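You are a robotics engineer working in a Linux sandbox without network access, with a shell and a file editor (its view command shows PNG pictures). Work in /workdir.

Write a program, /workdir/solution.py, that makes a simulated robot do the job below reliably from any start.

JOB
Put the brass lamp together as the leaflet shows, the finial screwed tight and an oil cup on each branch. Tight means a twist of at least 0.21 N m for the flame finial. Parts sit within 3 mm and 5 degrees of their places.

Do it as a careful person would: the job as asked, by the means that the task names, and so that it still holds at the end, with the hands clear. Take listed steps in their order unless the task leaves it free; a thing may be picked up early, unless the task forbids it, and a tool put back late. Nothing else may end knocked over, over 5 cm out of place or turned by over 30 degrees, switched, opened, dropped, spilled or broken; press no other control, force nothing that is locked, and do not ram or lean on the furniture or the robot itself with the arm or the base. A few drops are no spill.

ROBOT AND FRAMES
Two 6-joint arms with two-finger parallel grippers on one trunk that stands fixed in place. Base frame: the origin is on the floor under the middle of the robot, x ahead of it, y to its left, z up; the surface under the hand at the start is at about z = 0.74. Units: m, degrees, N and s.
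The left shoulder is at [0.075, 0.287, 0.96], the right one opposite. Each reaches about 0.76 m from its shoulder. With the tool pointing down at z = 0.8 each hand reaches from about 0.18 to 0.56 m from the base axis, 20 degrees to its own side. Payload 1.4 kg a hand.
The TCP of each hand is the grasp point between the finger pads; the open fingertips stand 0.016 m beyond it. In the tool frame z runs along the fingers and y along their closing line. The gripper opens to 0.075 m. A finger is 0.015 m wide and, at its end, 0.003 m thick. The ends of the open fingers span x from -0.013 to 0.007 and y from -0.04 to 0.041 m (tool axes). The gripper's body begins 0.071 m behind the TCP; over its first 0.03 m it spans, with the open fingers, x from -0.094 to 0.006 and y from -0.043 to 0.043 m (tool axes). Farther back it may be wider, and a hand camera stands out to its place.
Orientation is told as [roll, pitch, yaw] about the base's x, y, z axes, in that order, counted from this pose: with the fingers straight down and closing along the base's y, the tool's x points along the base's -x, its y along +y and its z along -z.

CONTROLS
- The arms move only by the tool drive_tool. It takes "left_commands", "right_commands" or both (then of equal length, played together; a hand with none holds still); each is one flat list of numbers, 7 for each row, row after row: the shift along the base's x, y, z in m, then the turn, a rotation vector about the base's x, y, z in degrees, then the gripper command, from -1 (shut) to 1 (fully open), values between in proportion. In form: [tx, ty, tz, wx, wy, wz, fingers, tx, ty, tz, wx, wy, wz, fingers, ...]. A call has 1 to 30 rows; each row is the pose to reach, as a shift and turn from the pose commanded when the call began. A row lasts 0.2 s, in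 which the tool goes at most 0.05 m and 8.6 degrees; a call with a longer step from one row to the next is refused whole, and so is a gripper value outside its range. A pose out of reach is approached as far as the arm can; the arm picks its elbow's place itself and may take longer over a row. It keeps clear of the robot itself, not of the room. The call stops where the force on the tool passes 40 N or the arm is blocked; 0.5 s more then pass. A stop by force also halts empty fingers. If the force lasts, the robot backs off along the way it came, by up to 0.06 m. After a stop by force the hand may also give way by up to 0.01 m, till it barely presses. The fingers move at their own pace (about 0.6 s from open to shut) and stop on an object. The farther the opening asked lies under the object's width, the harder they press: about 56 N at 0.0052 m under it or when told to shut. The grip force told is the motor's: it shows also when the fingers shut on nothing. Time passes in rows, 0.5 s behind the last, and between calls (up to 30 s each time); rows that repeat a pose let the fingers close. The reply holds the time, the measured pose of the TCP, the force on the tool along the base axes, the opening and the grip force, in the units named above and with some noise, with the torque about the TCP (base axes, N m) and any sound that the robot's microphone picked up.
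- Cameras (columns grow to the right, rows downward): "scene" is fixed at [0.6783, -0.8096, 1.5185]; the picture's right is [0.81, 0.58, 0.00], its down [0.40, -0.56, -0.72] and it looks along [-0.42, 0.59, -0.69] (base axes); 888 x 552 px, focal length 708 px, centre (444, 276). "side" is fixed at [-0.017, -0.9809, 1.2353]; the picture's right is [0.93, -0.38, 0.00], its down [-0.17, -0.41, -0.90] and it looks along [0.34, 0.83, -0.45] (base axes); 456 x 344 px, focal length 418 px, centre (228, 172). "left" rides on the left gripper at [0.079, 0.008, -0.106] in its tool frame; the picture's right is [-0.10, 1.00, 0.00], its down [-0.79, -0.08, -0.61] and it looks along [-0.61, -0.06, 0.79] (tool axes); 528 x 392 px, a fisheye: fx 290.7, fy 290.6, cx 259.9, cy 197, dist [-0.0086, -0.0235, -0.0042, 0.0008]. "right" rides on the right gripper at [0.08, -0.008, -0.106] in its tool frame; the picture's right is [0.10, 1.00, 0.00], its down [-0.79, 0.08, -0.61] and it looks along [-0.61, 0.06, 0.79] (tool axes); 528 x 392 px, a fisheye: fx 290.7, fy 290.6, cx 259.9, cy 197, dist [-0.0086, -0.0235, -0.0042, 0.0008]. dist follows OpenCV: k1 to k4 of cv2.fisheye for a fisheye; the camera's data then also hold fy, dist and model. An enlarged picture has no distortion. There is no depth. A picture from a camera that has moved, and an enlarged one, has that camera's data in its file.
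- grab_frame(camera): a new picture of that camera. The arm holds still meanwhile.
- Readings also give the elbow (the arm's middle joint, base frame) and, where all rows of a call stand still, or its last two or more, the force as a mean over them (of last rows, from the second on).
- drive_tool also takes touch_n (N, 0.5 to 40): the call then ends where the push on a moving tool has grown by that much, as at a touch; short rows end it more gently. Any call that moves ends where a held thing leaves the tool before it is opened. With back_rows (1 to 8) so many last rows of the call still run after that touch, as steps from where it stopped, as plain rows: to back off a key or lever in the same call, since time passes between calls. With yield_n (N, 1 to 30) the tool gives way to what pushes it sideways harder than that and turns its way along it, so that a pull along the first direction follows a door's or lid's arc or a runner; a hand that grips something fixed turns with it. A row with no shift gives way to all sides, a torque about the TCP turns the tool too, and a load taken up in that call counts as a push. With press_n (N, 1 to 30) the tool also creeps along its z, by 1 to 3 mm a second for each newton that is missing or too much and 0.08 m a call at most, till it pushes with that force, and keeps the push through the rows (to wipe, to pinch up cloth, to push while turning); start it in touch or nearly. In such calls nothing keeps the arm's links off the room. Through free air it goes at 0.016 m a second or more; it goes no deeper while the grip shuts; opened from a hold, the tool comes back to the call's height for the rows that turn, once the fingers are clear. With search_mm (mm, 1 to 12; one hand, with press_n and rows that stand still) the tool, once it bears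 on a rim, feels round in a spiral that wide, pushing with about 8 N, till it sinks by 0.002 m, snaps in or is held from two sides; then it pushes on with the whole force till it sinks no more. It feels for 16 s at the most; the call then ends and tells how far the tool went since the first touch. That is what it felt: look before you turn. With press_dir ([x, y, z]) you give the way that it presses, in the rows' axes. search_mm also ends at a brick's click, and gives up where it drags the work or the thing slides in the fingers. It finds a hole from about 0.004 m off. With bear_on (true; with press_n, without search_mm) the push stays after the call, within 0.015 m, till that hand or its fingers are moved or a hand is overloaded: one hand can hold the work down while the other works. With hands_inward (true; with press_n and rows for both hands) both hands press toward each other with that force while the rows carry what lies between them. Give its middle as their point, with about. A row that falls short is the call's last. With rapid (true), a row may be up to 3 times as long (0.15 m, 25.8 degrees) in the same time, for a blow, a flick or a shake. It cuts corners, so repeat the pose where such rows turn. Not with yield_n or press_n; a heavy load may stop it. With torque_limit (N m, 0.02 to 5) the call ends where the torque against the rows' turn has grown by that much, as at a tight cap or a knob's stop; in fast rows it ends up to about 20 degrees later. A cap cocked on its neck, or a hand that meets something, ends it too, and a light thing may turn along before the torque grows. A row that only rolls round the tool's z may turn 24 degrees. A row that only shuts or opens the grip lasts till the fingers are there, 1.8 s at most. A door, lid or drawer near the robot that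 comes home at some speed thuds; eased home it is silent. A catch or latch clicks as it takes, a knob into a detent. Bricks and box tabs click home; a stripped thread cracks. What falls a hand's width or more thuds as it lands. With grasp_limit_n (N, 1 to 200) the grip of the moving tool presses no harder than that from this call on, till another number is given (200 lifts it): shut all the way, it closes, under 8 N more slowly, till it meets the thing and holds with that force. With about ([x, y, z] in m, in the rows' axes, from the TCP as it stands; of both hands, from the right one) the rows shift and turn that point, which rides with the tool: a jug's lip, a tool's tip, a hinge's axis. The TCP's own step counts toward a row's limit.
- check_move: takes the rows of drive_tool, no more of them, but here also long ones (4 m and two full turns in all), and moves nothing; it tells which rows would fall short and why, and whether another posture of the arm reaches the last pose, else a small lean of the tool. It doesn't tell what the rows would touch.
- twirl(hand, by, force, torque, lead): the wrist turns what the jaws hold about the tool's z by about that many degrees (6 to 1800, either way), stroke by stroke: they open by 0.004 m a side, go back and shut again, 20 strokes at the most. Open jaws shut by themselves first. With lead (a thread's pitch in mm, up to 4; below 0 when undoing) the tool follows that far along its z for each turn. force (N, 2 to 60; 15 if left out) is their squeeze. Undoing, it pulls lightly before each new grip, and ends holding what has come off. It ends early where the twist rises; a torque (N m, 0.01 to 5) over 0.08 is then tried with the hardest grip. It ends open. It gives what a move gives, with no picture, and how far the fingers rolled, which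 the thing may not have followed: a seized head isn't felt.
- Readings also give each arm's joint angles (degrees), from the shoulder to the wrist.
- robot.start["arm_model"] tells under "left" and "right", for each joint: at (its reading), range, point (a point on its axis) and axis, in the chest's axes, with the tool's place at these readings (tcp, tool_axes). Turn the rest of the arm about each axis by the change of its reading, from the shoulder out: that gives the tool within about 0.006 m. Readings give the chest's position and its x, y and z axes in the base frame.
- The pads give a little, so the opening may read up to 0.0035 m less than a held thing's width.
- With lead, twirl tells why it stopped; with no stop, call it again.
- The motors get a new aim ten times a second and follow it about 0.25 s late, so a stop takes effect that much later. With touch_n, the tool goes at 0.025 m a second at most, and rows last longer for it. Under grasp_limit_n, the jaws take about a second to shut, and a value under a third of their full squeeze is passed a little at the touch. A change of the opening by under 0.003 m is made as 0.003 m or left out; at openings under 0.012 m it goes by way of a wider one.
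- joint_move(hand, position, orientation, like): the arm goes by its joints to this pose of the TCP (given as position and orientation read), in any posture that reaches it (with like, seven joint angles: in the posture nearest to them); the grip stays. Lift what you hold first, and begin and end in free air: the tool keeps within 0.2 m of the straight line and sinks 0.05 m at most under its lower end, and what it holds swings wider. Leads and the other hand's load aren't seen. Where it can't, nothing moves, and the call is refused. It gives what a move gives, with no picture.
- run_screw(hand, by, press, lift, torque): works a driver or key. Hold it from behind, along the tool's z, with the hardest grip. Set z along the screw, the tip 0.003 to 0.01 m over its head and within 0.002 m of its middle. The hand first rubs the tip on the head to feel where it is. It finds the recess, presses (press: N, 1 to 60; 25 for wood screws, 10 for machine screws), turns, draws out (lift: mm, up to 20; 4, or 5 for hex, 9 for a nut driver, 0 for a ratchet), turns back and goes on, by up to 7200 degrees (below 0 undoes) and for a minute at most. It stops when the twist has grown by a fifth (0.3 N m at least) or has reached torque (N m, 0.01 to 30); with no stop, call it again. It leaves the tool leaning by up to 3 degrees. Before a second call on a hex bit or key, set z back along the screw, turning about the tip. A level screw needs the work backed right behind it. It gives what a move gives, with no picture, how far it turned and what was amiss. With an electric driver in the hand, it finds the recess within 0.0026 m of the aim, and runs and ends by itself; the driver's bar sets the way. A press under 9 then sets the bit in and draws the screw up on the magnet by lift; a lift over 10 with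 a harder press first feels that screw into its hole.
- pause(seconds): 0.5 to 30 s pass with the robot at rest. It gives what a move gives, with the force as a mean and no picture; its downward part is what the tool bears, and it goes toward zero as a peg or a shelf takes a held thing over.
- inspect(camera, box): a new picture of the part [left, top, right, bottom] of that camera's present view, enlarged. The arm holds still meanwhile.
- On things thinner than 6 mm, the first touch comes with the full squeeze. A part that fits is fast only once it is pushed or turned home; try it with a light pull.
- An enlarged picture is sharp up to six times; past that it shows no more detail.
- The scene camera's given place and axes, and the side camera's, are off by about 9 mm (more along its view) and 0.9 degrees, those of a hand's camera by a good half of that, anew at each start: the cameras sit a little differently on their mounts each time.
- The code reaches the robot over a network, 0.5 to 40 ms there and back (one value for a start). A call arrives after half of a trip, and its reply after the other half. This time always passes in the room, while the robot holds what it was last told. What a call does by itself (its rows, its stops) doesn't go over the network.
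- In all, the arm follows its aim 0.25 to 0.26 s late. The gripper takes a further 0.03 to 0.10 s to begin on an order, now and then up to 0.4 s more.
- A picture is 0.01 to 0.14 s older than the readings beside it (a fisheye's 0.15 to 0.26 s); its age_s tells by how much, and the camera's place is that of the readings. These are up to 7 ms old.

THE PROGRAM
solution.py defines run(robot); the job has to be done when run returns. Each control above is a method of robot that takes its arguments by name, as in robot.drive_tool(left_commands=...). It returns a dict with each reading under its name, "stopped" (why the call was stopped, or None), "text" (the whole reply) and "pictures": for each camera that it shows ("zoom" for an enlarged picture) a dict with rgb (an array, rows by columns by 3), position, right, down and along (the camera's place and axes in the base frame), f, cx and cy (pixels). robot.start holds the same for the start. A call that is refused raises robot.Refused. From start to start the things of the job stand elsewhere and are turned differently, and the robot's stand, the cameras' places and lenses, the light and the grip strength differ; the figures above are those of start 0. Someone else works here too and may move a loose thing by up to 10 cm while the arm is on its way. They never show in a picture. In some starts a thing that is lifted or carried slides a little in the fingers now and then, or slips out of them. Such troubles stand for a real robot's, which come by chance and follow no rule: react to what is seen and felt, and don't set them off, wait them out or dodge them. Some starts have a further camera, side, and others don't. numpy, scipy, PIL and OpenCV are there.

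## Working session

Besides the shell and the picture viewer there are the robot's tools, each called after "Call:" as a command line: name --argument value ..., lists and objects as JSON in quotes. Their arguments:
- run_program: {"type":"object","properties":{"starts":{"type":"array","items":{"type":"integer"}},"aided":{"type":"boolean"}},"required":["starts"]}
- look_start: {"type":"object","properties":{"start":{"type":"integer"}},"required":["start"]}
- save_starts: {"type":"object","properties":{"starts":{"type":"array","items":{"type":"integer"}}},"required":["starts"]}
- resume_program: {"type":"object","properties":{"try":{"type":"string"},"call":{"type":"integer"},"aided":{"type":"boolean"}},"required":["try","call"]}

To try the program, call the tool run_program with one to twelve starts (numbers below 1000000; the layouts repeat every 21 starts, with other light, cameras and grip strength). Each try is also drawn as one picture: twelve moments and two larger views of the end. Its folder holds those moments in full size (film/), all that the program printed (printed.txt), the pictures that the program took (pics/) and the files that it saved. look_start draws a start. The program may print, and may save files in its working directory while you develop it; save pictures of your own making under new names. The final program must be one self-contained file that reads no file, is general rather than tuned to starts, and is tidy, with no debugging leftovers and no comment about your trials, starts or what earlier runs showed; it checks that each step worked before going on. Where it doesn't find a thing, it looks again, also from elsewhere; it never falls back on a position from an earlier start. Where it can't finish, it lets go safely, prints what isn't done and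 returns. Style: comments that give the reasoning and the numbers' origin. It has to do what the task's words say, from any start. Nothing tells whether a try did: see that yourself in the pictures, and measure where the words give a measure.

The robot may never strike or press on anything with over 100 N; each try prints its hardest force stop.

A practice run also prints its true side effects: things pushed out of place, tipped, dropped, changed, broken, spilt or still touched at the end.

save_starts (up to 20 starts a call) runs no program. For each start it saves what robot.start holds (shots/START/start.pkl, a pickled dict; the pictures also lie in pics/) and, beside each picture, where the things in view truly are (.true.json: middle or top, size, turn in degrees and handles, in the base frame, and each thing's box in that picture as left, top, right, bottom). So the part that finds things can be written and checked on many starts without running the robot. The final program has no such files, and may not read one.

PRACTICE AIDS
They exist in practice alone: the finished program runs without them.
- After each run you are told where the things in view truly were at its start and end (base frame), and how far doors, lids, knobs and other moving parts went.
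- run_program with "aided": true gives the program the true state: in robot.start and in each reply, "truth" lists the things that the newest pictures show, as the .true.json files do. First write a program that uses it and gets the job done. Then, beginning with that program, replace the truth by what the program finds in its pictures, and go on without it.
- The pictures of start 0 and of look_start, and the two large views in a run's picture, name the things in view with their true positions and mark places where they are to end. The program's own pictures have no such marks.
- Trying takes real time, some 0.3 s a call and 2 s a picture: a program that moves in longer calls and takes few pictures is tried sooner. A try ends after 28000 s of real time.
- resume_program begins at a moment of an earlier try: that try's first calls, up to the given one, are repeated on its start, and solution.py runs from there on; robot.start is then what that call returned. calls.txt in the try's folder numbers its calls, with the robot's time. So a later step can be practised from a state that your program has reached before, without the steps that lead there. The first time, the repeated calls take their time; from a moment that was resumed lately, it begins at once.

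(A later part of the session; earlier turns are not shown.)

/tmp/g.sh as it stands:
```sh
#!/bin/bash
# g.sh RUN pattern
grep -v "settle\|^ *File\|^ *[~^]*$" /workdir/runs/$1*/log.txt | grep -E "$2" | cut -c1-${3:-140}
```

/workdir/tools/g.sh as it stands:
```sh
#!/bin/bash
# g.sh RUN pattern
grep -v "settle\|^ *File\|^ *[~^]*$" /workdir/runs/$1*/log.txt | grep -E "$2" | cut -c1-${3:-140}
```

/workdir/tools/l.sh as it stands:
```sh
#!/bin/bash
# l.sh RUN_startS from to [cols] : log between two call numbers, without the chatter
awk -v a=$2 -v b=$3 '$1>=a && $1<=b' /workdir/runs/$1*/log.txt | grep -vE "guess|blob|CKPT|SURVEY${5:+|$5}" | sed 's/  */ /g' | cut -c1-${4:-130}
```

Call:
run_program --starts '[85,86,87,88,89,90,91,92,93,99,102,104]' --aided false

```text
start 85: the program ran to its end; ended at 1580 s after 1569 calls; force stops 0; side effects: none; picture: runs/031_start85/film.png
truly, at the start (base frame, m): lamp foot middle [0.501, 0.038, 0.849], turned 75.0 degrees; drip dish middle [0.513, 0.278, 0.75], turned -7.0 degrees; stout lamp stem middle [0.365, 0.032, 0.76], turned 136.0 degrees; branch ring middle [0.361, 0.117, 0.749], turned 176.0 degrees; slim lamp stem middle [0.383, 0.296, 0.765], turned 48.0 degrees; star oil bowl middle [0.59, 0.423, 0.753], turned 38.0 degrees; lamp bead middle [0.444, 0.377, 0.747], turned -165.0 degrees; lamp branch middle [0.393, 0.206, 0.748], turned -4.0 degrees; small oil cup middle [0.708, 0.046, 0.754], turned 167.0 degrees; lamp branch middle [0.419, -0.264, 0.748], turned -1.0 degrees; small oil cup middle [0.648, -0.328, 0.754], turned -159.0 degrees; lamp branch middle [0.513, -0.171, 0.767], turned 10.0 degrees; small oil cup middle [0.382, -0.393, 0.754], turned 1.0 degrees; lamp branch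 middle [0.432, -0.183, 0.748], turned -159.0 degrees; small oil cup middle [0.376, -0.113, 0.754], turned -179.0 degrees; flame finial middle [0.7, -0.185, 0.749], turned -1.0 degrees
truly, at the end (base frame, m): lamp foot middle [0.501, 0.038, 0.849], turned 74.0 degrees; drip dish middle [0.501, 0.037, 0.79], turned -53.0 degrees; stout lamp stem middle [0.501, 0.037, 0.82], turned 119.0 degrees; branch ring middle [0.501, 0.037, 0.849], turned 117.0 degrees; slim lamp stem middle [0.501, 0.038, 0.883], turned 17.0 degrees; star oil bowl middle [0.501, 0.038, 0.921], turned 31.0 degrees; lamp bead middle [0.5, 0.038, 0.941], turned -21.0 degrees; lamp branch middle [0.547, 0.061, 0.864], turned 27.0 degrees; small oil cup middle [0.539, -0.035, 0.89], turned -169.0 degrees; lamp branch middle [0.478, 0.083, 0.864], turned 117.0 degrees; small oil cup middle [0.43, 0.001, 0.89], turned -125.0 degrees; lamp branch middle [0.525, -0.008, 0.864], turned -63.0 degrees; small oil cup middle [0.574, 0.074, 0.89], turned -53.0 degrees; lamp branch middle [0.456, 0.014, 0.864], turned -153.0 degrees; small oil cup middle [0.465, 0.109, 0.89], turned -159.0 degrees; flame finial middle [0.501, 0.038, 0.978], turned 103.0 degrees
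The lamp is together and its finial is tight.

start 86: the program ran to its end; ended at 1415 s after 1401 calls; force stops 0; side effects: none; picture: runs/031_start86/film.png
truly, at the start (base frame, m): lamp foot middle [0.45, 0.09, 0.849], turned -90.0 degrees; drip dish middle [0.529, 0.25, 0.75], turned 16.0 degrees; stout lamp stem middle [0.422, 0.359, 0.76], turned -62.0 degrees; branch ring middle [0.405, 0.276, 0.749], turned -38.0 degrees; slim lamp stem middle [0.325, 0.237, 0.765], turned -41.0 degrees; star oil bowl middle [0.548, 0.407, 0.753], turned -98.0 degrees; lamp bead middle [0.332, 0.382, 0.747], turned -39.0 degrees; lamp branch middle [0.337, -0.277, 0.748], turned 28.0 degrees; small oil cup middle [0.62, -0.257, 0.754], turned 172.0 degrees; lamp branch middle [0.439, -0.253, 0.748], turned -2.0 degrees; small oil cup middle [0.583, 0.056, 0.754], turned -63.0 degrees; lamp branch middle [0.343, 0.073, 0.748], turned -93.0 degrees; small oil cup middle [0.336, -0.183, 0.754], turned -86.0 degrees; lamp branch middle [0.389, -0.095, 0.748], turned 131.0 degrees; small oil cup middle [0.727, -0.041, 0.754], turned -44.0 degrees; flame finial middle [0.64, 0.14, 0.749], turned 178.0 degrees
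truly, at the end (base frame, m): lamp foot middle [0.45, 0.09, 0.849], turned -90.0 degrees; drip dish middle [0.449, 0.09, 0.79], turned -55.0 degrees; stout lamp stem middle [0.45, 0.09, 0.82], turned 153.0 degrees; branch ring middle [0.45, 0.091, 0.849], turned -64.0 degrees; slim lamp stem middle [0.45, 0.091, 0.883], turned 175.0 degrees; star oil bowl middle [0.45, 0.09, 0.921], turned -154.0 degrees; lamp bead middle [0.45, 0.09, 0.941], turned -24.0 degrees; lamp branch middle [0.473, 0.045, 0.864], turned -64.0 degrees; small oil cup middle [0.378, 0.056, 0.89], turned -141.0 degrees; lamp branch middle [0.428, 0.137, 0.864], turned 116.0 degrees; small oil cup middle [0.415, 0.164, 0.89], turned -82.0 degrees; lamp branch middle [0.404, 0.068, 0.864], turned -154.0 degrees; small oil cup middle [0.486, 0.018, 0.89], turned -98.0 degrees; lamp branch middle [0.496, 0.113, 0.864], turned 26.0 degrees; small oil cup middle [0.523, 0.126, 0.89], turned -104.0 degrees; flame finial middle [0.45, 0.09, 0.978], turned 16.0 degrees
The lamp is together and its finial is tight.

start 87: the program ran to its end; ended at 1499 s after 1439 calls; force stops 0; side effects: none; picture: runs/031_start87/film.png
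truly, at the start (base frame, m): lamp foot middle [0.388, -0.106, 0.849], turned -93.0 degrees; drip dish middle [0.544, 0.038, 0.75], turned 101.0 degrees; stout lamp stem middle [0.269, 0.068, 0.76], turned -4.0 degrees; branch ring middle [0.423, 0.243, 0.749], turned -14.0 degrees; slim lamp stem middle [0.562, 0.239, 0.765], turned -179.0 degrees; star oil bowl middle [0.378, 0.083, 0.753], turned 62.0 degrees; lamp bead middle [0.337, 0.239, 0.747], turned 76.0 degrees; lamp branch middle [0.537, -0.107, 0.748], turned 19.0 degrees; small oil cup middle [0.255, -0.103, 0.754], turned -10.0 degrees; lamp branch middle [0.425, -0.348, 0.767], turned 39.0 degrees; small oil cup middle [0.287, -0.303, 0.754], turned -62.0 degrees; lamp branch middle [0.515, -0.454, 0.748], turned 174.0 degrees; small oil cup middle [0.359, -0.522, 0.754], turned 75.0 degrees; lamp branch middle [0.299, -0.413, 0.748], turned -30.0 degrees; small oil cup middle [0.571, -0.264, 0.754], turned 66.0 degrees; flame finial middle [0.311, -0.229, 0.749], turned -97.0 degrees
truly, at the end (base frame, m): lamp foot middle [0.388, -0.106, 0.849], turned -93.0 degrees; drip dish middle [0.388, -0.107, 0.79], turned 60.0 degrees; stout lamp stem middle [0.388, -0.107, 0.82], turned 70.0 degrees; branch ring middle [0.387, -0.106, 0.849], turned 91.0 degrees; slim lamp stem middle [0.387, -0.106, 0.883], turned -144.0 degrees; star oil bowl middle [0.388, -0.107, 0.921], turned 4.0 degrees; lamp bead middle [0.388, -0.107, 0.941], turned 21.0 degrees; lamp branch middle [0.439, -0.105, 0.864], turned 1.0 degrees; small oil cup middle [0.469, -0.104, 0.89], turned 172.0 degrees; lamp branch middle [0.336, -0.107, 0.864], turned -179.0 degrees; small oil cup middle [0.386, -0.025, 0.89], turned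 -64.0 degrees; lamp branch middle [0.389, -0.157, 0.864], turned -89.0 degrees; small oil cup middle [0.307, -0.108, 0.89], turned 65.0 degrees; lamp branch middle [0.386, -0.055, 0.864], turned 91.0 degrees; small oil cup middle [0.39, -0.187, 0.89], turned 140.0 degrees; flame finial middle [0.388, -0.106, 0.978], turned 25.0 degrees
The lamp is together and its finial is tight.

start 88: the program ran to its end; ended at 701 s after 708 calls; force stops 0; side effects: lp foot on the floor; lp dish on the floor; lp lower on the floor; lp hub is still touched; picture: runs/031_start88/film.png
truly, at the start (base frame, m): lamp foot middle [0.485, 0.042, 0.849], turned -89.0 degrees; drip dish middle [0.575, 0.21, 0.75], turned -90.0 degrees; stout lamp stem middle [0.47, 0.204, 0.76], turned -175.0 degrees; branch ring middle [0.66, 0.374, 0.749], turned 115.0 degrees; slim lamp stem middle [0.411, 0.316, 0.765], turned -130.0 degrees; star oil bowl middle [0.492, 0.448, 0.753], turned 81.0 degrees; lamp bead middle [0.414, 0.267, 0.747], turned 5.0 degrees; lamp branch middle [0.417, -0.278, 0.748], turned 111.0 degrees; small oil cup middle [0.404, 0.164, 0.754], turned 85.0 degrees; lamp branch middle [0.63, -0.128, 0.767], turned -126.0 degrees; small oil cup middle [0.45, -0.137, 0.754], turned -101.0 degrees; lamp branch middle [0.39, -0.108, 0.748], turned -125.0 degrees; small oil cup middle [0.542, -0.36, 0.754], turned 14.0 degrees; lamp branch middle [0.724, -0.007, 0.748], turned -59.0 degrees; small oil cup middle [0.455, -0.425, 0.754], turned -8.0 degrees; flame finial middle [0.692, 0.201, 0.749], turned 95.0 degrees
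truly, at the end (base frame, m): lamp foot middle [0.545, -0.126, 0.048], turned 139.0 degrees; drip dish middle [0.54, -0.121, 0.047], turned -92.0 degrees; stout lamp stem middle [0.59, -0.005, 0.017], turned 41.0 degrees; branch ring middle [0.321, -0.535, 0.85], turned 58.0 degrees; slim lamp stem middle [0.411, 0.316, 0.765], turned -130.0 degrees; star oil bowl middle [0.492, 0.448, 0.753], turned 81.0 degrees; lamp bead middle [0.414, 0.267, 0.747], turned 5.0 degrees; lamp branch middle [0.417, -0.278, 0.748], turned 111.0 degrees; small oil cup middle [0.391, 0.185, 0.756], turned 27.0 degrees; lamp branch middle [0.63, -0.128, 0.767], turned -126.0 degrees; small oil cup middle [0.45, -0.137, 0.754], turned -101.0 degrees; lamp branch middle [0.39, -0.108, 0.748], turned -125.0 degrees; small oil cup middle [0.542, -0.36, 0.754], turned 14.0 degrees; lamp branch middle [0.534, -0.506, 0.748], turned -94.0 degrees; small oil cup middle [0.455, -0.425, 0.754], turned -8.0 degrees; flame finial middle [0.692, 0.201, 0.749], turned 95.0 degrees
Not done: fitting a ring, fitting a slim, fitting a branch, fitting a branch, fitting a branch, fitting a branch, turning the branches into reach, fitting a bowl, fitting a bead, fitting a finial, tightening the finial, fitting a cup, fitting a cup, fitting a cup, fitting a cup, looking the lamp over.

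start 89: the program ran to its end; ended at 1566 s after 1576 calls; force stops 0; side effects: none; picture: runs/031_start89/film.png
truly, at the start (base frame, m): lamp foot middle [0.528, 0.065, 0.849], turned -97.0 degrees; drip dish middle [0.485, 0.224, 0.75], turned -100.0 degrees; stout lamp stem middle [0.345, 0.487, 0.76], turned 14.0 degrees; branch ring middle [0.317, 0.06, 0.749], turned -8.0 degrees; slim lamp stem middle [0.341, 0.228, 0.765], turned -113.0 degrees; star oil bowl middle [0.437, 0.486, 0.753], turned -176.0 degrees; lamp bead middle [0.624, 0.316, 0.747], turned -127.0 degrees; lamp branch middle [0.588, -0.31, 0.748], turned 19.0 degrees; small oil cup middle [0.463, -0.362, 0.754], turned -148.0 degrees; lamp branch middle [0.47, -0.176, 0.767], turned -10.0 degrees; small oil cup middle [0.399, 0.091, 0.754], turned 98.0 degrees; lamp branch middle [0.635, -0.07, 0.753], turned 11.0 degrees; small oil cup middle [0.348, -0.201, 0.754], turned -109.0 degrees; lamp branch middle [0.345, -0.056, 0.748], turned 129.0 degrees; small oil cup middle [0.41, -0.084, 0.754], turned 33.0 degrees; flame finial middle [0.615, 0.206, 0.749], turned -76.0 degrees
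truly, at the end (base frame, m): lamp foot middle [0.535, 0.075, 0.849], turned -107.0 degrees; drip dish middle [0.536, 0.074, 0.79], turned -97.0 degrees; stout lamp stem middle [0.536, 0.074, 0.82], turned 1.0 degrees; branch ring middle [0.535, 0.074, 0.849], turned 17.0 degrees; slim lamp stem middle [0.536, 0.074, 0.883], turned -162.0 degrees; star oil bowl middle [0.535, 0.074, 0.921], turned 165.0 degrees; lamp bead middle [0.535, 0.075, 0.941], turned 62.0 degrees; lamp branch middle [0.52, 0.123, 0.864], turned 107.0 degrees; small oil cup middle [0.56, -0.003, 0.89], turned -48.0 degrees; lamp branch middle [0.551, 0.025, 0.864], turned -73.0 degrees; small oil cup middle [0.458, 0.049, 0.89], turned 108.0 degrees; lamp branch middle [0.486, 0.059, 0.864], turned -163.0 degrees; small oil cup middle [0.511, 0.151, 0.89], turned -78.0 degrees; lamp branch middle [0.584, 0.09, 0.864], turned 17.0 degrees; small oil cup middle [0.613, 0.098, 0.89], turned 33.0 degrees; flame finial middle [0.535, 0.075, 0.978], turned -67.0 degrees
The lamp is together and its finial is tight.

start 90: the program ran to its end; ended at 1543 s after 1366 calls; force stops 0; side effects: none; picture: runs/031_start90/film.png
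truly, at the start (base frame, m): lamp foot middle [0.45, -0.11, 0.849], turned -90.0 degrees; drip dish middle [0.611, 0.067, 0.75], turned -108.0 degrees; stout lamp stem middle [0.459, 0.131, 0.76], turned 8.0 degrees; branch ring middle [0.434, 0.024, 0.749], turned 163.0 degrees; slim lamp stem middle [0.32, -0.113, 0.765], turned 141.0 degrees; star oil bowl middle [0.612, 0.201, 0.753], turned 96.0 degrees; lamp bead middle [0.383, 0.299, 0.747], turned -9.0 degrees; lamp branch middle [0.415, -0.444, 0.753], turned -96.0 degrees; small oil cup middle [0.324, -0.256, 0.754], turned -5.0 degrees; lamp branch middle [0.631, -0.234, 0.748], turned -163.0 degrees; small oil cup middle [0.354, -0.333, 0.754], turned 67.0 degrees; lamp branch middle [0.335, -0.48, 0.748], turned 72.0 degrees; small oil cup middle [0.4, -0.254, 0.754], turned -13.0 degrees; lamp branch middle [0.668, -0.344, 0.748], turned 91.0 degrees; small oil cup middle [0.592, -0.168, 0.754], turned 173.0 degrees; flame finial middle [0.598, -0.049, 0.749], turned -118.0 degrees
truly, at the end (base frame, m): lamp foot middle [0.45, -0.11, 0.849], turned -90.0 degrees; drip dish middle [0.451, -0.111, 0.79], turned -127.0 degrees; stout lamp stem middle [0.45, -0.111, 0.82], turned -56.0 degrees; branch ring middle [0.45, -0.11, 0.849], turned -79.0 degrees; slim lamp stem middle [0.45, -0.111, 0.883], turned -41.0 degrees; star oil bowl middle [0.45, -0.11, 0.921], turned 72.0 degrees; lamp bead middle [0.45, -0.11, 0.941], turned 144.0 degrees; lamp branch middle [0.46, -0.16, 0.864], turned -79.0 degrees; small oil cup middle [0.435, -0.03, 0.89], turned -27.0 degrees; lamp branch middle [0.44, -0.06, 0.864], turned 101.0 degrees; small oil cup middle [0.53, -0.095, 0.89], turned 178.0 degrees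; lamp branch middle [0.399, -0.12, 0.864], turned -169.0 degrees; small oil cup middle [0.466, -0.189, 0.89], turned 16.0 degrees; lamp branch middle [0.5, -0.1, 0.864], turned 11.0 degrees; small oil cup middle [0.37, -0.126, 0.89], turned 128.0 degrees; flame finial middle [0.45, -0.11, 0.978], turned 75.0 degrees
The lamp is together and its finial is tight.

start 91: the program ran to its end; ended at 1563 s after 1572 calls; force stops 0; side effects: none; picture: runs/031_start91/film.png
truly, at the start (base frame, m): lamp foot middle [0.451, 0.046, 0.849], turned -90.0 degrees; drip dish middle [0.547, 0.211, 0.75], turned 8.0 degrees; stout lamp stem middle [0.428, 0.201, 0.76], turned -97.0 degrees; branch ring middle [0.357, 0.25, 0.749], turned -97.0 degrees; slim lamp stem middle [0.375, 0.427, 0.765], turned 56.0 degrees; star oil bowl middle [0.513, 0.491, 0.753], turned 155.0 degrees; lamp bead middle [0.429, 0.378, 0.747], turned -85.0 degrees; lamp branch middle [0.348, 0.174, 0.748], turned -3.0 degrees; small oil cup middle [0.582, 0.074, 0.754], turned 126.0 degrees; lamp branch middle [0.317, -0.197, 0.748], turned -96.0 degrees; small oil cup middle [0.403, -0.185, 0.754], turned -36.0 degrees; lamp branch middle [0.725, -0.071, 0.748], turned -168.0 degrees; small oil cup middle [0.322, -0.015, 0.754], turned 161.0 degrees; lamp branch middle [0.407, -0.289, 0.748], turned 101.0 degrees; small oil cup middle [0.681, -0.191, 0.754], turned 90.0 degrees; flame finial middle [0.531, 0.363, 0.749], turned 166.0 degrees
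truly, at the end (base frame, m): lamp foot middle [0.451, 0.046, 0.849], turned -90.0 degrees; drip dish middle [0.452, 0.046, 0.79], turned 21.0 degrees; stout lamp stem middle [0.451, 0.046, 0.82], turned -102.0 degrees; branch ring middle [0.452, 0.046, 0.849], turned -177.0 degrees; slim lamp stem middle [0.451, 0.047, 0.883], turned 28.0 degrees; star oil bowl middle [0.451, 0.046, 0.921], turned 95.0 degrees; lamp bead middle [0.451, 0.046, 0.941], turned -130.0 degrees; lamp branch middle [0.503, 0.049, 0.864], turned 3.0 degrees; small oil cup middle [0.448, 0.128, 0.89], turned 109.0 degrees; lamp branch middle [0.455, -0.005, 0.864], turned -87.0 degrees; small oil cup middle [0.371, 0.042, 0.89], turned -6.0 degrees; lamp branch middle [0.4, 0.044, 0.864], turned -177.0 degrees; small oil cup middle [0.457, -0.034, 0.89], turned 133.0 degrees; lamp branch middle [0.449, 0.098, 0.864], turned 93.0 degrees; small oil cup middle [0.533, 0.05, 0.89], turned -161.0 degrees; flame finial middle [0.451, 0.046, 0.978], turned -7.0 degrees
The lamp is together and its finial is tight.

start 92: the program ran to its end; ended at 1881 s after 1857 calls; force stops 0; side effects: none; picture: runs/031_start92/film.png
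truly, at the start (base frame, m): lamp foot middle [0.486, -0.028, 0.849], turned -88.0 degrees; drip dish middle [0.49, 0.217, 0.75], turned -116.0 degrees; stout lamp stem middle [0.468, 0.325, 0.76], turned -76.0 degrees; branch ring middle [0.367, 0.143, 0.749], turned -175.0 degrees; slim lamp stem middle [0.414, 0.349, 0.765], turned -171.0 degrees; star oil bowl middle [0.574, 0.367, 0.753], turned 142.0 degrees; lamp bead middle [0.377, 0.271, 0.747], turned -69.0 degrees; lamp branch middle [0.648, 0.11, 0.748], turned 118.0 degrees; small oil cup middle [0.353, -0.177, 0.754], turned 64.0 degrees; lamp branch middle [0.65, -0.259, 0.748], turned 57.0 degrees; small oil cup middle [0.347, -0.428, 0.754], turned 114.0 degrees; lamp branch middle [0.495, -0.264, 0.768], turned 1.0 degrees; small oil cup middle [0.376, -0.303, 0.754], turned -77.0 degrees; lamp branch middle [0.528, -0.335, 0.767], turned 32.0 degrees; small oil cup middle [0.519, -0.418, 0.754], turned 86.0 degrees; flame finial middle [0.632, -0.096, 0.749], turned -28.0 degrees
truly, at the end (base frame, m): lamp foot middle [0.486, -0.028, 0.849], turned -87.0 degrees; drip dish middle [0.486, -0.029, 0.79], turned -172.0 degrees; stout lamp stem middle [0.486, -0.029, 0.82], turned -167.0 degrees; branch ring middle [0.486, -0.029, 0.849], turned 132.0 degrees; slim lamp stem middle [0.486, -0.029, 0.883], turned 27.0 degrees; star oil bowl middle [0.486, -0.028, 0.921], turned 87.0 degrees; lamp bead middle [0.486, -0.028, 0.941], turned -163.0 degrees; lamp branch middle [0.52, -0.067, 0.864], turned -48.0 degrees; small oil cup middle [0.432, 0.031, 0.89], turned 61.0 degrees; lamp branch middle [0.452, 0.01, 0.864], turned 132.0 degrees; small oil cup middle [0.541, -0.089, 0.89], turned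 147.0 degrees; lamp branch middle [0.448, -0.063, 0.864], turned -138.0 degrees; small oil cup middle [0.547, 0.025, 0.89], turned -40.0 degrees; lamp branch middle [0.525, 0.005, 0.864], turned 42.0 degrees; small oil cup middle [0.426, -0.083, 0.89], turned 145.0 degrees; flame finial middle [0.486, -0.028, 0.978], turned 4.0 degrees
The lamp is together and its finial is tight.

start 93: the program ran to its end; ended at 991 s after 930 calls; force stops 1, the hardest at 40 N; side effects: none; picture: runs/031_start93/film.png
truly, at the start (base frame, m): lamp foot middle [0.35, -0.11, 0.849], turned -90.0 degrees; drip dish middle [0.384, 0.051, 0.75], turned -87.0 degrees; stout lamp stem middle [0.523, 0.017, 0.76], turned -88.0 degrees; branch ring middle [0.347, 0.328, 0.749], turned 170.0 degrees; slim lamp stem middle [0.218, 0.209, 0.765], turned 93.0 degrees; star oil bowl middle [0.418, 0.193, 0.753], turned -173.0 degrees; lamp bead middle [0.275, 0.128, 0.747], turned 129.0 degrees; lamp branch middle [0.267, 0.033, 0.748], turned -80.0 degrees; small oil cup middle [0.481, -0.054, 0.754], turned -64.0 degrees; lamp branch middle [0.444, -0.384, 0.767], turned -130.0 degrees; small oil cup middle [0.512, -0.492, 0.754], turned -101.0 degrees; lamp branch middle [0.235, -0.113, 0.748], turned -109.0 degrees; small oil cup middle [0.527, -0.145, 0.754], turned 5.0 degrees; lamp branch middle [0.388, -0.576, 0.748], turned 7.0 degrees; small oil cup middle [0.263, -0.374, 0.754], turned 129.0 degrees; flame finial middle [0.53, -0.308, 0.749], turned -111.0 degrees
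truly, at the end (base frame, m): lamp foot middle [0.35, -0.11, 0.849], turned -90.0 degrees; drip dish middle [0.35, -0.11, 0.79], turned -142.0 degrees; stout lamp stem middle [0.351, -0.111, 0.82], turned -134.0 degrees; branch ring middle [0.35, -0.11, 0.849], turned 179.0 degrees; slim lamp stem middle [0.35, -0.11, 0.883], turned -74.0 degrees; star oil bowl middle [0.418, 0.193, 0.753], turned -173.0 degrees; lamp bead middle [0.275, 0.128, 0.747], turned 129.0 degrees; lamp branch middle [0.402, -0.111, 0.864], turned -1.0 degrees; small oil cup middle [0.481, -0.054, 0.754], turned -64.0 degrees; lamp branch middle [0.35, -0.161, 0.864], turned -91.0 degrees; small oil cup middle [0.512, -0.492, 0.754], turned -101.0 degrees; lamp branch middle [0.235, -0.113, 0.748], turned -109.0 degrees; small oil cup middle [0.527, -0.145, 0.754], turned 5.0 degrees; lamp branch middle [0.424, 0.047, 0.748], turned 150.0 degrees; small oil cup middle [0.263, -0.374, 0.754], turned 129.0 degrees; flame finial middle [0.53, -0.308, 0.749], turned -111.0 degrees
Not done: fitting a branch, fitting a branch, turning the branches into reach, fitting a bowl, fitting a bead, fitting a finial, tightening the finial, fitting a cup, fitting a cup, fitting a cup, fitting a cup, looking the lamp over.

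start 99: the program ran to its end; ended at 1637 s after 1542 calls; force stops 0; side effects: none; picture: runs/031_start99/film.png
truly, at the start (base frame, m): lamp foot middle [0.45, 0.09, 0.849], turned -90.0 degrees; drip dish middle [0.572, 0.279, 0.75], turned 167.0 degrees; stout lamp stem middle [0.359, 0.297, 0.76], turned 180.0 degrees; branch ring middle [0.434, 0.27, 0.749], turned -147.0 degrees; slim lamp stem middle [0.461, 0.362, 0.765], turned 51.0 degrees; star oil bowl middle [0.593, 0.427, 0.753], turned 130.0 degrees; lamp bead middle [0.53, 0.574, 0.747], turned -76.0 degrees; lamp branch middle [0.631, -0.162, 0.748], turned 67.0 degrees; small oil cup middle [0.341, -0.053, 0.754], turned -101.0 degrees; lamp branch middle [0.435, -0.085, 0.748], turned 75.0 degrees; small oil cup middle [0.574, 0.031, 0.754], turned 169.0 degrees; lamp branch middle [0.593, 0.105, 0.748], turned -176.0 degrees; small oil cup middle [0.383, -0.166, 0.754], turned -124.0 degrees; lamp branch middle [0.689, 0.022, 0.748], turned -122.0 degrees; small oil cup middle [0.458, -0.282, 0.754], turned 75.0 degrees; flame finial middle [0.328, 0.186, 0.749], turned 162.0 degrees
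truly, at the end (base frame, m): lamp foot middle [0.45, 0.09, 0.849], turned -90.0 degrees; drip dish middle [0.45, 0.089, 0.79], turned 77.0 degrees; stout lamp stem middle [0.451, 0.09, 0.82], turned -121.0 degrees; branch ring middle [0.451, 0.089, 0.849], turned 175.0 degrees; slim lamp stem middle [0.451, 0.09, 0.883], turned -50.0 degrees; star oil bowl middle [0.451, 0.09, 0.921], turned 135.0 degrees; lamp bead middle [0.45, 0.09, 0.941], turned -141.0 degrees; lamp branch middle [0.4, 0.094, 0.864], turned 175.0 degrees; small oil cup middle [0.458, 0.171, 0.89], turned -107.0 degrees; lamp branch middle [0.447, 0.038, 0.864], turned -95.0 degrees; small oil cup middle [0.532, 0.082, 0.89], turned 156.0 degrees; lamp branch middle [0.502, 0.085, 0.864], turned -5.0 degrees; small oil cup middle [0.37, 0.096, 0.89], turned -102.0 degrees; lamp branch middle [0.455, 0.141, 0.864], turned 85.0 degrees; small oil cup middle [0.445, 0.009, 0.89], turned 102.0 degrees; flame finial middle [0.45, 0.09, 0.978], turned 5.0 degrees
The lamp is together and its finial is tight.

start 102: the program ran to its end; ended at 2229 s after 1971 calls; force stops 0; side effects: none; picture: runs/031_start102/film.png
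truly, at the start (base frame, m): lamp foot middle [0.497, 0.046, 0.849], turned -88.0 degrees; drip dish middle [0.652, 0.236, 0.75], turned -28.0 degrees; stout lamp stem middle [0.641, 0.063, 0.76], turned -92.0 degrees; branch ring middle [0.473, 0.384, 0.749], turned 93.0 degrees; slim lamp stem middle [0.416, 0.224, 0.765], turned -68.0 degrees; star oil bowl middle [0.661, 0.449, 0.753], turned 120.0 degrees; lamp bead middle [0.495, 0.191, 0.747], turned 81.0 degrees; lamp branch middle [0.577, -0.101, 0.753], turned 8.0 degrees; small oil cup middle [0.441, -0.192, 0.754], turned 97.0 degrees; lamp branch middle [0.595, -0.316, 0.748], turned 57.0 degrees; small oil cup middle [0.419, -0.315, 0.754], turned 35.0 degrees; lamp branch middle [0.743, -0.144, 0.753], turned -31.0 degrees; small oil cup middle [0.362, -0.185, 0.754], turned -99.0 degrees; lamp branch middle [0.729, -0.046, 0.748], turned 98.0 degrees; small oil cup middle [0.409, -0.084, 0.754], turned 42.0 degrees; flame finial middle [0.37, 0.023, 0.749], turned 46.0 degrees
truly, at the end (base frame, m): lamp foot middle [0.497, 0.046, 0.849], turned -88.0 degrees; drip dish middle [0.497, 0.046, 0.79], turned -82.0 degrees; stout lamp stem middle [0.497, 0.045, 0.82], turned -66.0 degrees; branch ring middle [0.497, 0.046, 0.849], turned 38.0 degrees; slim lamp stem middle [0.497, 0.046, 0.883], turned -75.0 degrees; star oil bowl middle [0.497, 0.046, 0.921], turned 135.0 degrees; lamp bead middle [0.497, 0.046, 0.941], turned 110.0 degrees; lamp branch middle [0.457, 0.015, 0.864], turned -142.0 degrees; small oil cup middle [0.562, 0.095, 0.89], turned 24.0 degrees; lamp branch middle [0.466, 0.087, 0.864], turned 128.0 degrees; small oil cup middle [0.433, -0.003, 0.89], turned 41.0 degrees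; lamp branch middle [0.538, 0.077, 0.864], turned 38.0 degrees; small oil cup middle [0.547, -0.017, 0.89], turned 5.0 degrees; lamp branch middle [0.529, 0.006, 0.864], turned -52.0 degrees; small oil cup middle [0.449, 0.11, 0.89], turned 23.0 degrees; flame finial middle [0.497, 0.046, 0.978], turned 20.0 degrees
The lamp is together and its finial is tight.

start 104: the program ran to its end; ended at 1642 s after 2604 calls; force stops 0; side effects: none; picture: runs/031_start104/film.png
truly, at the start (base frame, m): lamp foot middle [0.478, -0.052, 0.849], turned -74.0 degrees; drip dish middle [0.556, 0.159, 0.75], turned -55.0 degrees; stout lamp stem middle [0.403, 0.077, 0.76], turned 85.0 degrees; branch ring middle [0.415, 0.196, 0.749], turned -74.0 degrees; slim lamp stem middle [0.424, 0.416, 0.765], turned 66.0 degrees; star oil bowl middle [0.602, 0.38, 0.753], turned 178.0 degrees; lamp bead middle [0.534, 0.282, 0.747], turned -164.0 degrees; lamp branch middle [0.386, -0.387, 0.748], turned -131.0 degrees; small oil cup middle [0.667, -0.051, 0.754], turned -138.0 degrees; lamp branch middle [0.734, -0.206, 0.748], turned 163.0 degrees; small oil cup middle [0.693, -0.398, 0.754], turned 24.0 degrees; lamp branch middle [0.535, -0.293, 0.768], turned -11.0 degrees; small oil cup middle [0.404, -0.287, 0.754], turned 33.0 degrees; lamp branch middle [0.41, -0.532, 0.748], turned 43.0 degrees; small oil cup middle [0.525, -0.449, 0.754], turned -29.0 degrees; flame finial middle [0.424, -0.204, 0.749], turned 12.0 degrees
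truly, at the end (base frame, m): lamp foot middle [0.536, -0.522, 0.802], turned -160.0 degrees; drip dish middle [0.522, -0.465, 0.81], turned -166.0 degrees; stout lamp stem middle [0.529, -0.494, 0.805], turned 27.0 degrees; branch ring middle [0.536, -0.523, 0.802], turned -165.0 degrees; slim lamp stem middle [0.546, -0.56, 0.797], turned 16.0 degrees; star oil bowl middle [0.555, -0.597, 0.792], turned 11.0 degrees; lamp bead middle [0.559, -0.616, 0.79], turned 11.0 degrees; lamp branch middle [0.504, -0.548, 0.768], turned -167.0 degrees; small oil cup middle [0.355, 0.142, 0.754], turned -137.0 degrees; lamp branch middle [0.577, -0.531, 0.768], turned 14.0 degrees; small oil cup middle [0.711, -0.418, 0.756], turned 24.0 degrees; lamp branch middle [0.506, -0.552, 0.835], turned -160.0 degrees; small oil cup middle [0.404, -0.287, 0.754], turned 33.0 degrees; lamp branch middle [0.576, -0.536, 0.836], turned 7.0 degrees; small oil cup middle [0.437, -0.497, 0.756], turned -28.0 degrees; flame finial middle [0.568, -0.652, 0.786], turned -42.0 degrees
crash
```

```bash
cd /workdir; for s in 88 93 104; do echo == $s; tools/g.sh 031_start$s "PLAN|RELAY|RAKE|TROUBLE|SOUND|MOVED|SHORT|astray|spanner|CRASH|passed" 150 | head -32; done
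```

```text
== 88
  62 RELAY branch inf 0.0 inf None
  62 RAKE branch left [71.9  0.4 75.4] [-0.3 -0.8 -0.6] [ 0.9 -0.5  0. ] 80.0
  82 RELAY branch inf 0.0 inf None
  82 RAKE branch left [69.6  2.6 75.5] [-0.3 -0.7 -0.7] [1. 0. 0.] 80.0
 102 RELAY branch inf 0.0 2.19 ('right', np.float64(0.0))
 136 PLAN dish 0.94 ('left', np.int64(281), np.int64(3)) 0
 195 PLAN stout 0.41 ('left', np.int64(2380), np.int64(22)) 0
 268 PLAN ring 0.88 ('left', np.int64(1876), np.int64(0)) 0
 375 TROUBLE the ring is not on its seat
 386 PLAN ring 0.24 ('right', np.int64(2882), np.int64(0)) 0
 411 TROUBLE the ring and its seat are not both to be seen
 415 trouble passed over: the ring cannot be placed as it is held
 419 trouble passed over: the ring cannot be placed as it is held
 423 trouble passed over: the ring cannot be placed as it is held
 429 LAMP MOVED
 435 LAMP MOVED
 442 PLAN ring 0.27 ('right', np.int64(1154), np.int64(4)) 0
 444 TROUBLE the right hand is not free
 447 trouble passed over: the ring cannot be placed as it is held
 451 trouble passed over: the ring cannot be placed as it is held
 455 trouble passed over: the ring cannot be placed as it is held
 458 LAMP MOVED
 464 LAMP MOVED
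 470 LAMP MOVED
 473 PLAN ring 0.41 ('left', np.int64(4), np.int64(3)) 0
 476 TROUBLE a pose is out of the left arm's reach
 480 trouble passed over: the ring cannot be placed as it is held
 484 trouble passed over: the ring cannot be placed as it is held
 488 trouble passed over: the ring cannot be placed as it is held
 493 LAMP MOVED
 500 PLAN ring 0.71 ('right', np.int64(53), np.int64(20)) 0
 502 TROUBLE the right hand is not free
== 93
  64 PLAN dish 0.91 ('left', np.int64(199), np.int64(22)) 0
  78 TROUBLE the left arm was stopped: stopped in row 7 (left hand): the held thing left the tool; the commanded pose is now the measured one
  96 PLAN dish 1.08 ('left', np.int64(445), np.int64(20)) 0
 168 PLAN stout 0.37 ('left', np.int64(1516), np.int64(20)) 0
 249 PLAN ring 1.0 ('left', np.int64(2786), np.int64(6)) 0
 351 PLAN slim 0.46 ('right', np.int64(914), np.int64(15)) 0
 459 PLAN branch 0.96 ('right', np.int64(290), np.int64(2)) 0
 510 PLAN branch 2.05 ('left', np.int64(1775), np.int64(2)) 0
 559 PLAN branch 3.52 ('right', np.int64(1024), np.int64(0)) 0
 559 RELAY branch 3.52 0.98 4.93 ('right', np.float64(1.6085339840150221))
 577 TROUBLE the right arm was stopped: stopped in row 3 (right hand): the held thing left the tool; the commanded pose is now the measured one
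 596 PLAN branch 4.67 ('right', np.int64(1024), np.int64(1)) 0
 596 RELAY branch 4.67 0.96 5.15 ('right', np.float64(1.6130251680389687))
 613 TROUBLE the fingers missed the branch
 629 PLAN branch 4.76 ('right', np.int64(1024), np.int64(1)) 0
 629 RELAY branch 4.76 0.96 5.31 ('right', np.float64(1.6146156966736813))
 648 TROUBLE the fingers missed the branch
 662 PLAN branch 5.1 ('right', np.int64(1024), np.int64(1)) 0
 662 RELAY branch 5.1 0.96 5.56 ('right', np.float64(1.615438965255817))
 679 TROUBLE the fingers missed the branch
 694 PLAN branch 5.71 ('right', np.int64(1777), np.int64(0)) 80
 694 RELAY branch 4.89 0.96 5.62 ('right', np.float64(1.6160623347926346))
 709 TROUBLE the fingers missed the branch
 725 PLAN branch 5.75 ('right', np.int64(1777), np.int64(0)) 80
 725 RELAY branch 4.93 0.96 5.47 ('right', np.float64(1.6311022592668014))
 743 TROUBLE the fingers missed the branch
 758 PLAN branch 5.82 ('right', np.int64(1777), np.int64(0)) 80
 758 RELAY branch 5.0 0.96 5.76 ('right', np.float64(1.631457116678675))
 772 TROUBLE the right arm was stopped: stopped in row 2 (right hand): the force on the tool passed its limit at 40 N (the readings are from after the
 784 PLAN branch 5.87 ('right', np.int64(1777), np.int64(0)) 80
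 784 RELAY branch 5.05 0.97 5.96 ('right', np.float64(1.6248115417864921))
 788 TROUBLE the branch is not where it was
== 104
  63 RELAY branch inf 0.0 inf None
  63 RAKE branch right [ 75.9 -18.2  75.3] [-0.3 -0.8 -0.5] [0.7 0.7 0. ] 80.0
  83 RELAY cup inf 0.0 0.53 ('right', np.float64(0.0))
 120 PLAN dish 0.86 ('left', np.int64(281), np.int64(2)) 0
 197 PLAN stout 0.38 ('right', np.int64(2380), np.int64(22)) 0
 218 TROUBLE the right arm was stopped: stopped in row 4 (right hand): the held thing left the tool; the commanded pose is now the measured one
 235 PLAN stout 0.39 ('left', np.int64(2092), np.int64(19)) 0
 284 PLAN ring 0.89 ('right', np.int64(2452), np.int64(22)) 0
 293 TROUBLE the ring is not where it was
 313 PLAN ring 0.92 ('left', np.int64(2164), np.int64(20)) 0
 383 PLAN slim 0.41 ('left', np.int64(1156), np.int64(0)) 0
 448 PLAN branch 2.05 ('right', np.int64(1184), np.int64(3)) 0
 462 TROUBLE the right arm was stopped: stopped in row 6 (right hand): the held thing left the tool; the commanded pose is now the measured one
 480 PLAN branch 2.16 ('right', np.int64(1023), np.int64(2)) 0
 537 PLAN branch 2.39 ('right', np.int64(1050), np.int64(0)) 0
 553 TROUBLE a pose is out of the right arm's reach
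 581 PLAN branch 1.45 ('right', np.int64(289), np.int64(2)) 0
 639 PLAN branch 2.78 ('right', np.int64(1276), np.int64(0)) 100
 661 PLAN branch 1.94 ('right', np.int64(1276), np.int64(0)) 0
 738 PLAN branch inf None 0
 738 RELAY branch inf 1.13 5.51 ('right', np.float64(1.571775110479874))
 776 PLAN branch 1.66 ('right', np.int64(1024), np.int64(0)) 0
 845 PLAN bowl 0.37 ('left', np.int64(400), np.int64(0)) 0
 909 PLAN bead 1.26 ('left', np.int64(1373), np.int64(23)) 0
 962 PLAN finial 1.45 ('right', np.int64(116), np.int64(10)) 0
 970 TROUBLE the finial is not where it was
 986 PLAN finial 2.1 ('right', np.int64(3203), np.int64(11)) 0
1089 TROUBLE the finial does not go on
1097 trouble passed over: the right arm was stopped: stopped in row 25 (right hand): the held thing left the tool; the commanded pose is now the measu
1110 LAMP MOVED
1475 TROUBLE not found: finial
1486 LAMP MOVED
```

```bash
cd /workdir; tools/l.sh 031_start88 290 416 150 "settle|guess|blob" | cut -c1-150 | head -120
```

```text
 290 fit#100 right ring q 0.99 sur 2 share 0.42 [-0.4 -0.1 -0.8] 
 290 fit#101 right tip q 0.92 sur 0 share 0.86 [ 0.1 -0.1 0.1] 
 290 off [ 0.3 0.5 137.8 -0.2 -0.3 0.3] sd [5. 5.5 3.9 3.4 3.6 6.8]
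 294 fit#102 left ring q 0.94 sur 0 share 0.87 [ 0. -0. -0.] 
 294 fit#103 left tip q 0.91 sur 1 share 0.87 [-0.3 -0. -0.5] 
 295 fit#104 right ring q 0.97 sur 0 share 0.43 [0.2 0. 0. ] 
 295 fit#105 right tip q 0.86 sur 0 share 0.46 [-0. 0. -0.1] 
 295 off [ 0.8 -0. 122. -0.1 -0.1 -0. ] sd [5. 5.5 4.4 3.2 3.4 5.6]
 297 sink 114.96 0.0 [ 1.9 -0.6 118.9 -0.2 -0.3 0. ] [-1.5 0.9 -0.8]
 298 sink 111.88 0.0 [ 1.7 -0.8 118.8 -0.4 -0.5 -0.1] [-0.9 0.6 -0.1]
 299 sink 111.88 2.0 [ 1.6 -0.6 118.7 -0.2 -0.7 0.2] [-0.8 -0.2 -1. ]
 301 sink 111.88 3.5 [ 1.5 -0.3 110.8 0.3 0.2 0.2] [ 0.7 -0.3 -3. ]
 303 sink 103.82 0.0 [ 1.4 -0.1 106.6 0.1 -0.2 0.3] [-0.4 1.4 -0.5]
 305 sink 99.56 0.0 [ 0.9 -1.1 106.3 -0.2 -0.4 0. ] [0. 0.7 0.8]
 307 sink 99.56 3.5 [ 0.8 -1.2 106.3 -0.3 -0.2 -0.2] [ 0. 0.5 -0.2]
 309 sink 124.5 0.0 [ 1.1 -0.5 121.5 0.1 0.2 -0. ] [-0.1 0. -3.2]
 310 fit#106 right stout q 0.95 sur 0 share 0.68 [ 0.6 -0.1 0.1] 
 311 fit#107 left ring q 0.93 sur 0 share 0.87 [ 0.1 -0.1 -0. ] 
 311 fit#108 left tip q 0.89 sur 1 share 0.93 [-1.7 0.9 -1.9] 
 312 fit#109 right ring q 0.99 sur 9 share 0.42 [-1. 0.8 -2.7] 
 312 fit#110 right tip q 0.87 sur 1 share 0.49 [-0. 0.2 -0.2] 
 312 off [ 0.6 -0.9 123.1 -0.2 -0. -0.6] sd [5.3 5.7 4.6 4.1 4.3 8. ]
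 318 fit#111 left ring q 0.95 sur 0 share 0.87 [ 0.1 -0.1 -0. ] 
 318 fit#112 left tip q 0.90 sur 0 share 0.86 [ 0.2 0.3 -0.2] 
 319 fit#113 right ring q 0.98 sur 1 share 0.42 [ 0.4 0. -0.4] 
 319 fit#114 right tip q 0.85 sur 0 share 0.44 [-0. -0. -0.1] 
 319 off [ 0.3 -1.1 121.2 -0.2 0.1 0.3] sd [5.1 5.3 4.5 3.5 3.8 7. ]
 321 sink 114.2 0.0 [ 0.2 -0.9 116.5 -0.1 -0. 0.2] [-0.3 -0.6 -2.5]
 323 sink 109.53 0.0 [ 0.1 -0.7 110.5 -0. 0.2 0.2] [ 0.3 0.3 -2.4]
 325 sink 103.46 0.0 [ 1. -1. 108.3 -0.1 -0.1 0.3] [ 0.4 0.4 -0.7]
 326 sink 103.46 2.0 [ 0.7 -1.5 108.5 -0.2 -0.4 0.2] [-0.1 -0.7 -0.5]
 328 sink 103.46 3.5 [ 1. -1.3 108.5 0. -0.1 0.3] [ 0.2 -0.3 -0.3]
 330 sink 103.46 3.5 [ 1. -1.5 108.5 -0.2 -0.1 0.1] [-0.1 1.6 0.1]
 332 sink 124.5 0.0 [ 0.5 -0.3 120.1 0.2 0.4 0.3] [-0.4 0.5 -3.5]
 333 fit#115 right stout q 0.88 sur 0 share 0.74 [0.3 0.4 0.4] 
 334 fit#116 left ring q 0.94 sur 0 share 0.87 [ 0.2 -0.2 -0. ] 
 334 fit#117 left tip q 0.92 sur 1 share 0.90 [-1.9 1.7 -2.5] 
 335 fit#118 right ring q 0.98 sur 14 share 0.42 [-0.5 1.5 -3.9] 
 335 fit#119 right tip q 0.84 sur 2 share 0.46 [-0. 0.3 -0.4] 
 335 off [ 0. -1.1 122.2 -0.3 0.5 0.2] sd [5.4 5.9 5. 4.3 4.5 8.8]
 341 fit#120 left ring q 0.93 sur 0 share 0.92 [ 0.2 -0.1 0. ] 
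 341 fit#121 left tip q 0.86 sur 1 share 0.85 [-0.4 -0.1 -0.4] 
 342 fit#122 right ring q 0.97 sur 0 share 0.41 [-0.2 -0.1 -0. ] 
 342 fit#123 right tip q 0.85 sur 0 share 0.42 [-0. 0. -0.2] 
 342 off [ -0.5 -1.4 120.8 0. 0.2 0.1] sd [5.1 5.5 4.7 3.7 4. 8. ]
 343 fit#124 left ring q 0.94 sur 0 share 0.89 [ 0.1 -0. -0.1] 
 343 fit#125 left tip q 0.85 sur 0 share 0.86 [-0.3 -0.2 -0.1] 
 344 fit#126 right ring q 0.97 sur 0 share 0.42 [-0.1 -0.1 0.1] 
 344 fit#127 right tip q 0.84 sur 0 share 0.41 [-0. -0. -0.1] 
 344 off [ -0.5 -1.3 121. 0.1 0.1 0.2] sd [5.1 5.5 4.5 3.5 3.7 7.8]
 345 fit#128 left ring q 0.94 sur 0 share 0.87 [ 0.1 -0. -0. ] 
 345 fit#129 left tip q 0.87 sur 0 share 0.85 [-0.2 -0.2 -0. ] 
 346 fit#130 right ring q 0.97 sur 0 share 0.42 [-0.1 -0.1 0.1] 
 346 fit#131 right tip q 0.86 sur 0 share 0.44 [-0. -0. -0.1] 
 346 off [ -0.4 -1.3 121.2 0.1 0.1 0.2] sd [4.9 5.3 4.4 3.3 3.5 7.8]
 347 fit#132 left ring q 0.94 sur 0 share 0.87 [ 0. -0. -0.] 
 347 fit#133 left tip q 0.90 sur 0 share 0.87 [-0.2 -0.1 -0.1] 
 348 fit#134 right ring q 0.97 sur 0 share 0.42 [-0.1 -0.1 0.1] 
 348 fit#135 right tip q 0.87 sur 0 share 0.42 [-0. -0. -0.1] 
 348 off [ -0.5 -1.3 121.5 0.2 0.1 0.2] sd [5. 5.3 4.2 3.2 3.4 7.8]
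 350 sink 114.45 0.0 [ -0.4 -1.6 116.9 0. -0.2 0. ] [-0.5 1.1 -2.8]
 352 sink 109.95 0.0 [ -0. -1.7 111.3 0. -0.2 0.1] [-0.5 0. -2.6]
 354 sink 104.35 0.0 [ -0.5 -1.4 105.9 0.1 -0.1 0.1] [ 0.5 -0.8 -2.4]
 356 sink 98.86 0.0 [ -1.2 -1.1 101.4 0. -0.2 0. ] [ 0.7 -0.1 -2.6]
 357 sink 95.5 0.0 [-0.5 -1.2 97.2 0. -0.2 0.2] [-1. -0.4 -2.4]
 359 lowered 80.8 0.0 [-0.4 -0.1 1.7 1.1 -1.2 1. ] [ 0.2 0.7 -1.6]
 361 lowered 64.44 0.0 [-0.1 -0.4 2.6 -0.1 -2.4 0.9] [-0.5 -0.4 -2.6]
 363 lowered 48.08 0.0 [-0.5 -0.1 2.1 0. -2.3 1.3] [-0.4 -0.1 -3.1]
 365 lowered 31.72 0.0 [-0.3 -0.1 1.6 0.1 -2.3 2.5] [-0.2 0.7 -1.9]
 367 lowered 15.36 0.0 [-0.7 -0.2 1.5 -1.1 -3.5 1.7] [-0.1 -0.3 -2. ]
 373 fit#136 scene stout q 0.87 sur 0 share 0.19 [-0.2 -0. 0.2] 
 373 fit#137 scene ring q 0.99 sur 8 share 0.89 [0.4 1.5 2.9] 
 374 fit#138 left stout q 0.90 sur 16 share 0.39 [ 1.1 -4.8 4.2] 
 374 fit#139 left ring q 0.96 sur 7 share 0.89 [-2. 1.3 0.6] 
 375 fit#140 right stout q 0.78 sur 1 share 0.33 [ 0.5 -0.1 0.2] 
 375 fit#141 right ring q 0.99 sur 9 share 0.74 [-0.7 -0.9 2.1] 
 375 seated ring [1 1 1] [-0.2 0.8 2.8] 0.77
 375 TROUBLE the ring is not on its seat
 384 fit#142 scene foot q 0.90 sur 1 share 0.59 [-0.2 0.6 -0.1] 
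 385 fit#143 scene dish q 0.94 sur 1 share 0.74 [ 0.1 -0.1 -0.3] 
 386 PLAN ring 0.24 ('right', np.int64(2882), np.int64(0)) 0
 390 fit#144 right ring q 0.96 sur 1 share 1.00 [1.9 1.3 3.6] 
 393 fit#145 right ring q 0.95 sur 1 share 0.76 [-0.2 0.8 0.9] 
 395 before close [-0.5 -0.2 -0.2 1.5 -3.3 -2.9]
 396 closed 57.2 58.0
 399 fit#146 right ring q 0.86 sur 1 share 0.85 [0.2 0.7 0. ] 
 399 in hand 57.2 [-0.6 0.7 0.3 0.1 0. 0. ]
 403 face left -48 20 0.42
 406 fit#147 right ring q 0.23 sur 0 share 0.91 [-0.2 0.3 0.1] REJECTED
 406 fit#148 right ring+ q 0.40 sur 6 share 0.94 [ 0.4 1.2 -3.4] REJECTED
 406 fit#149 right ring+ q 0.56 sur 8 share 0.96 [ 4.4 2. -6.7] REJECTED
 406 fit#150 right ring+ q 0.61 sur 9 share 0.96 [ 0.5 -5.9 -11.8] REJECTED
 406 fit#151 right ring+ q 0.60 sur 10 share 0.96 [ 0.2 -6.7 -12.2] REJECTED
 406 fit#152 right tip q 0.50 sur 14 share 1.00 [ 8. -6.7 1.4] REJECTED
 406 fit#153 right tip+ q 0.51 sur 11 share 1.00 [ 8.2 -6.5 1.5] REJECTED
 406 fit#154 right tip+ q 0.57 sur 14 share 1.00 [ 15.7 -12.4 5.2] REJECTED
 407 fit#155 left ring q 0.22 sur 1 share 0.51 [ 0.4 -2.2 3.8] REJECTED
 407 fit#156 left ring+ q 0.23 sur 1 share 0.48 [-2.4 -4.4 3.3] REJECTED
 407 fit#157 left ring+ q 0.30 sur 5 share 0.40 [-12.3 -3.7 -13.1] REJECTED
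 407 fit#158 left ring+ q 0.46 sur 5 share 0.69 [-14.2 -2.2 -12.6] REJECTED
 407 fit#159 left ring+ q 0.45 sur 6 share 0.70 [-14.2 -2. -13. ] REJECTED
 407 fit#160 left tip q 0.48 sur 3 share 1.00 [ 8.9 -3.4 7.8] REJECTED
 407 fit#161 left tip+ q 0.52 sur 4 share 0.90 [11.3 -3.4 9.4] REJECTED
 407 fit#162 left tip+ q 0.53 sur 10 share 0.66 [20.9 -7.9 18. ] REJECTED
 408 fit#163 scene tip q 0.34 sur 0 share 0.22 [-0. 0. -0.] REJECTED
 408 fit#164 scene tip+ q 0.34 sur 0 share 0.22 [-0.2 -0.2 -0. ] REJECTED
 408 fit#165 scene tip+ q 0.31 sur 0 share 0.31 [ 1.1 -1.3 -0. ] REJECTED
 408 NO PAIR [-1 -1 -1 -1 0 -1]
 409 fit#166 right ring q 0.22 sur 0 share 0.92 [-0.2 0.3 0.1] REJECTED
 409 fit#167 right ring+ q 0.46 sur 10 share 0.94 [ 0.4 1.2 -4.1] REJECTED
 409 fit#168 right ring+ q 0.57 sur 8 share 0.95 [ 4.1 1.5 -7.1] REJECTED
 409 fit#169 right ring+ q 0.56 sur 9 share 0.92 [ 5.9 -0.8 -9.4] REJECTED
 409 fit#170 right ring+ q 0.58 sur 9 share 0.92 [ 5.5 -1.3 -9.6] REJECTED
 409 fit#171 right tip q 0.53 sur 9 share 1.00 [ 3.1 -13.5 -9.6] REJECTED
 409 fit#172 right tip+ q 0.52 sur 8 share 1.00 [ 3.1 -13.4 -9.6] REJECTED
 409 fit#173 right tip+ q 0.58 sur 10 share 1.00 [ 12. -18.3 -6.9] REJECTED
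 410 fit#174 left ring q 0.25 sur 5 share 0.54 [-12.9 -3.6 -20.1] REJECTED
 410 fit#175 left ring+ q 0.28 sur 3 share 0.45 [-11.8 -4.5 -15. ] REJECTED
 410 fit#176 left ring+ q 0.36 sur 3 share 0.40 [-12. -3.8 -13.4] REJECTED
 410 fit#177 left ring+ q 0.46 sur 3 share 0.68 [-14.2 -2.2 -12.3] REJECTED
```

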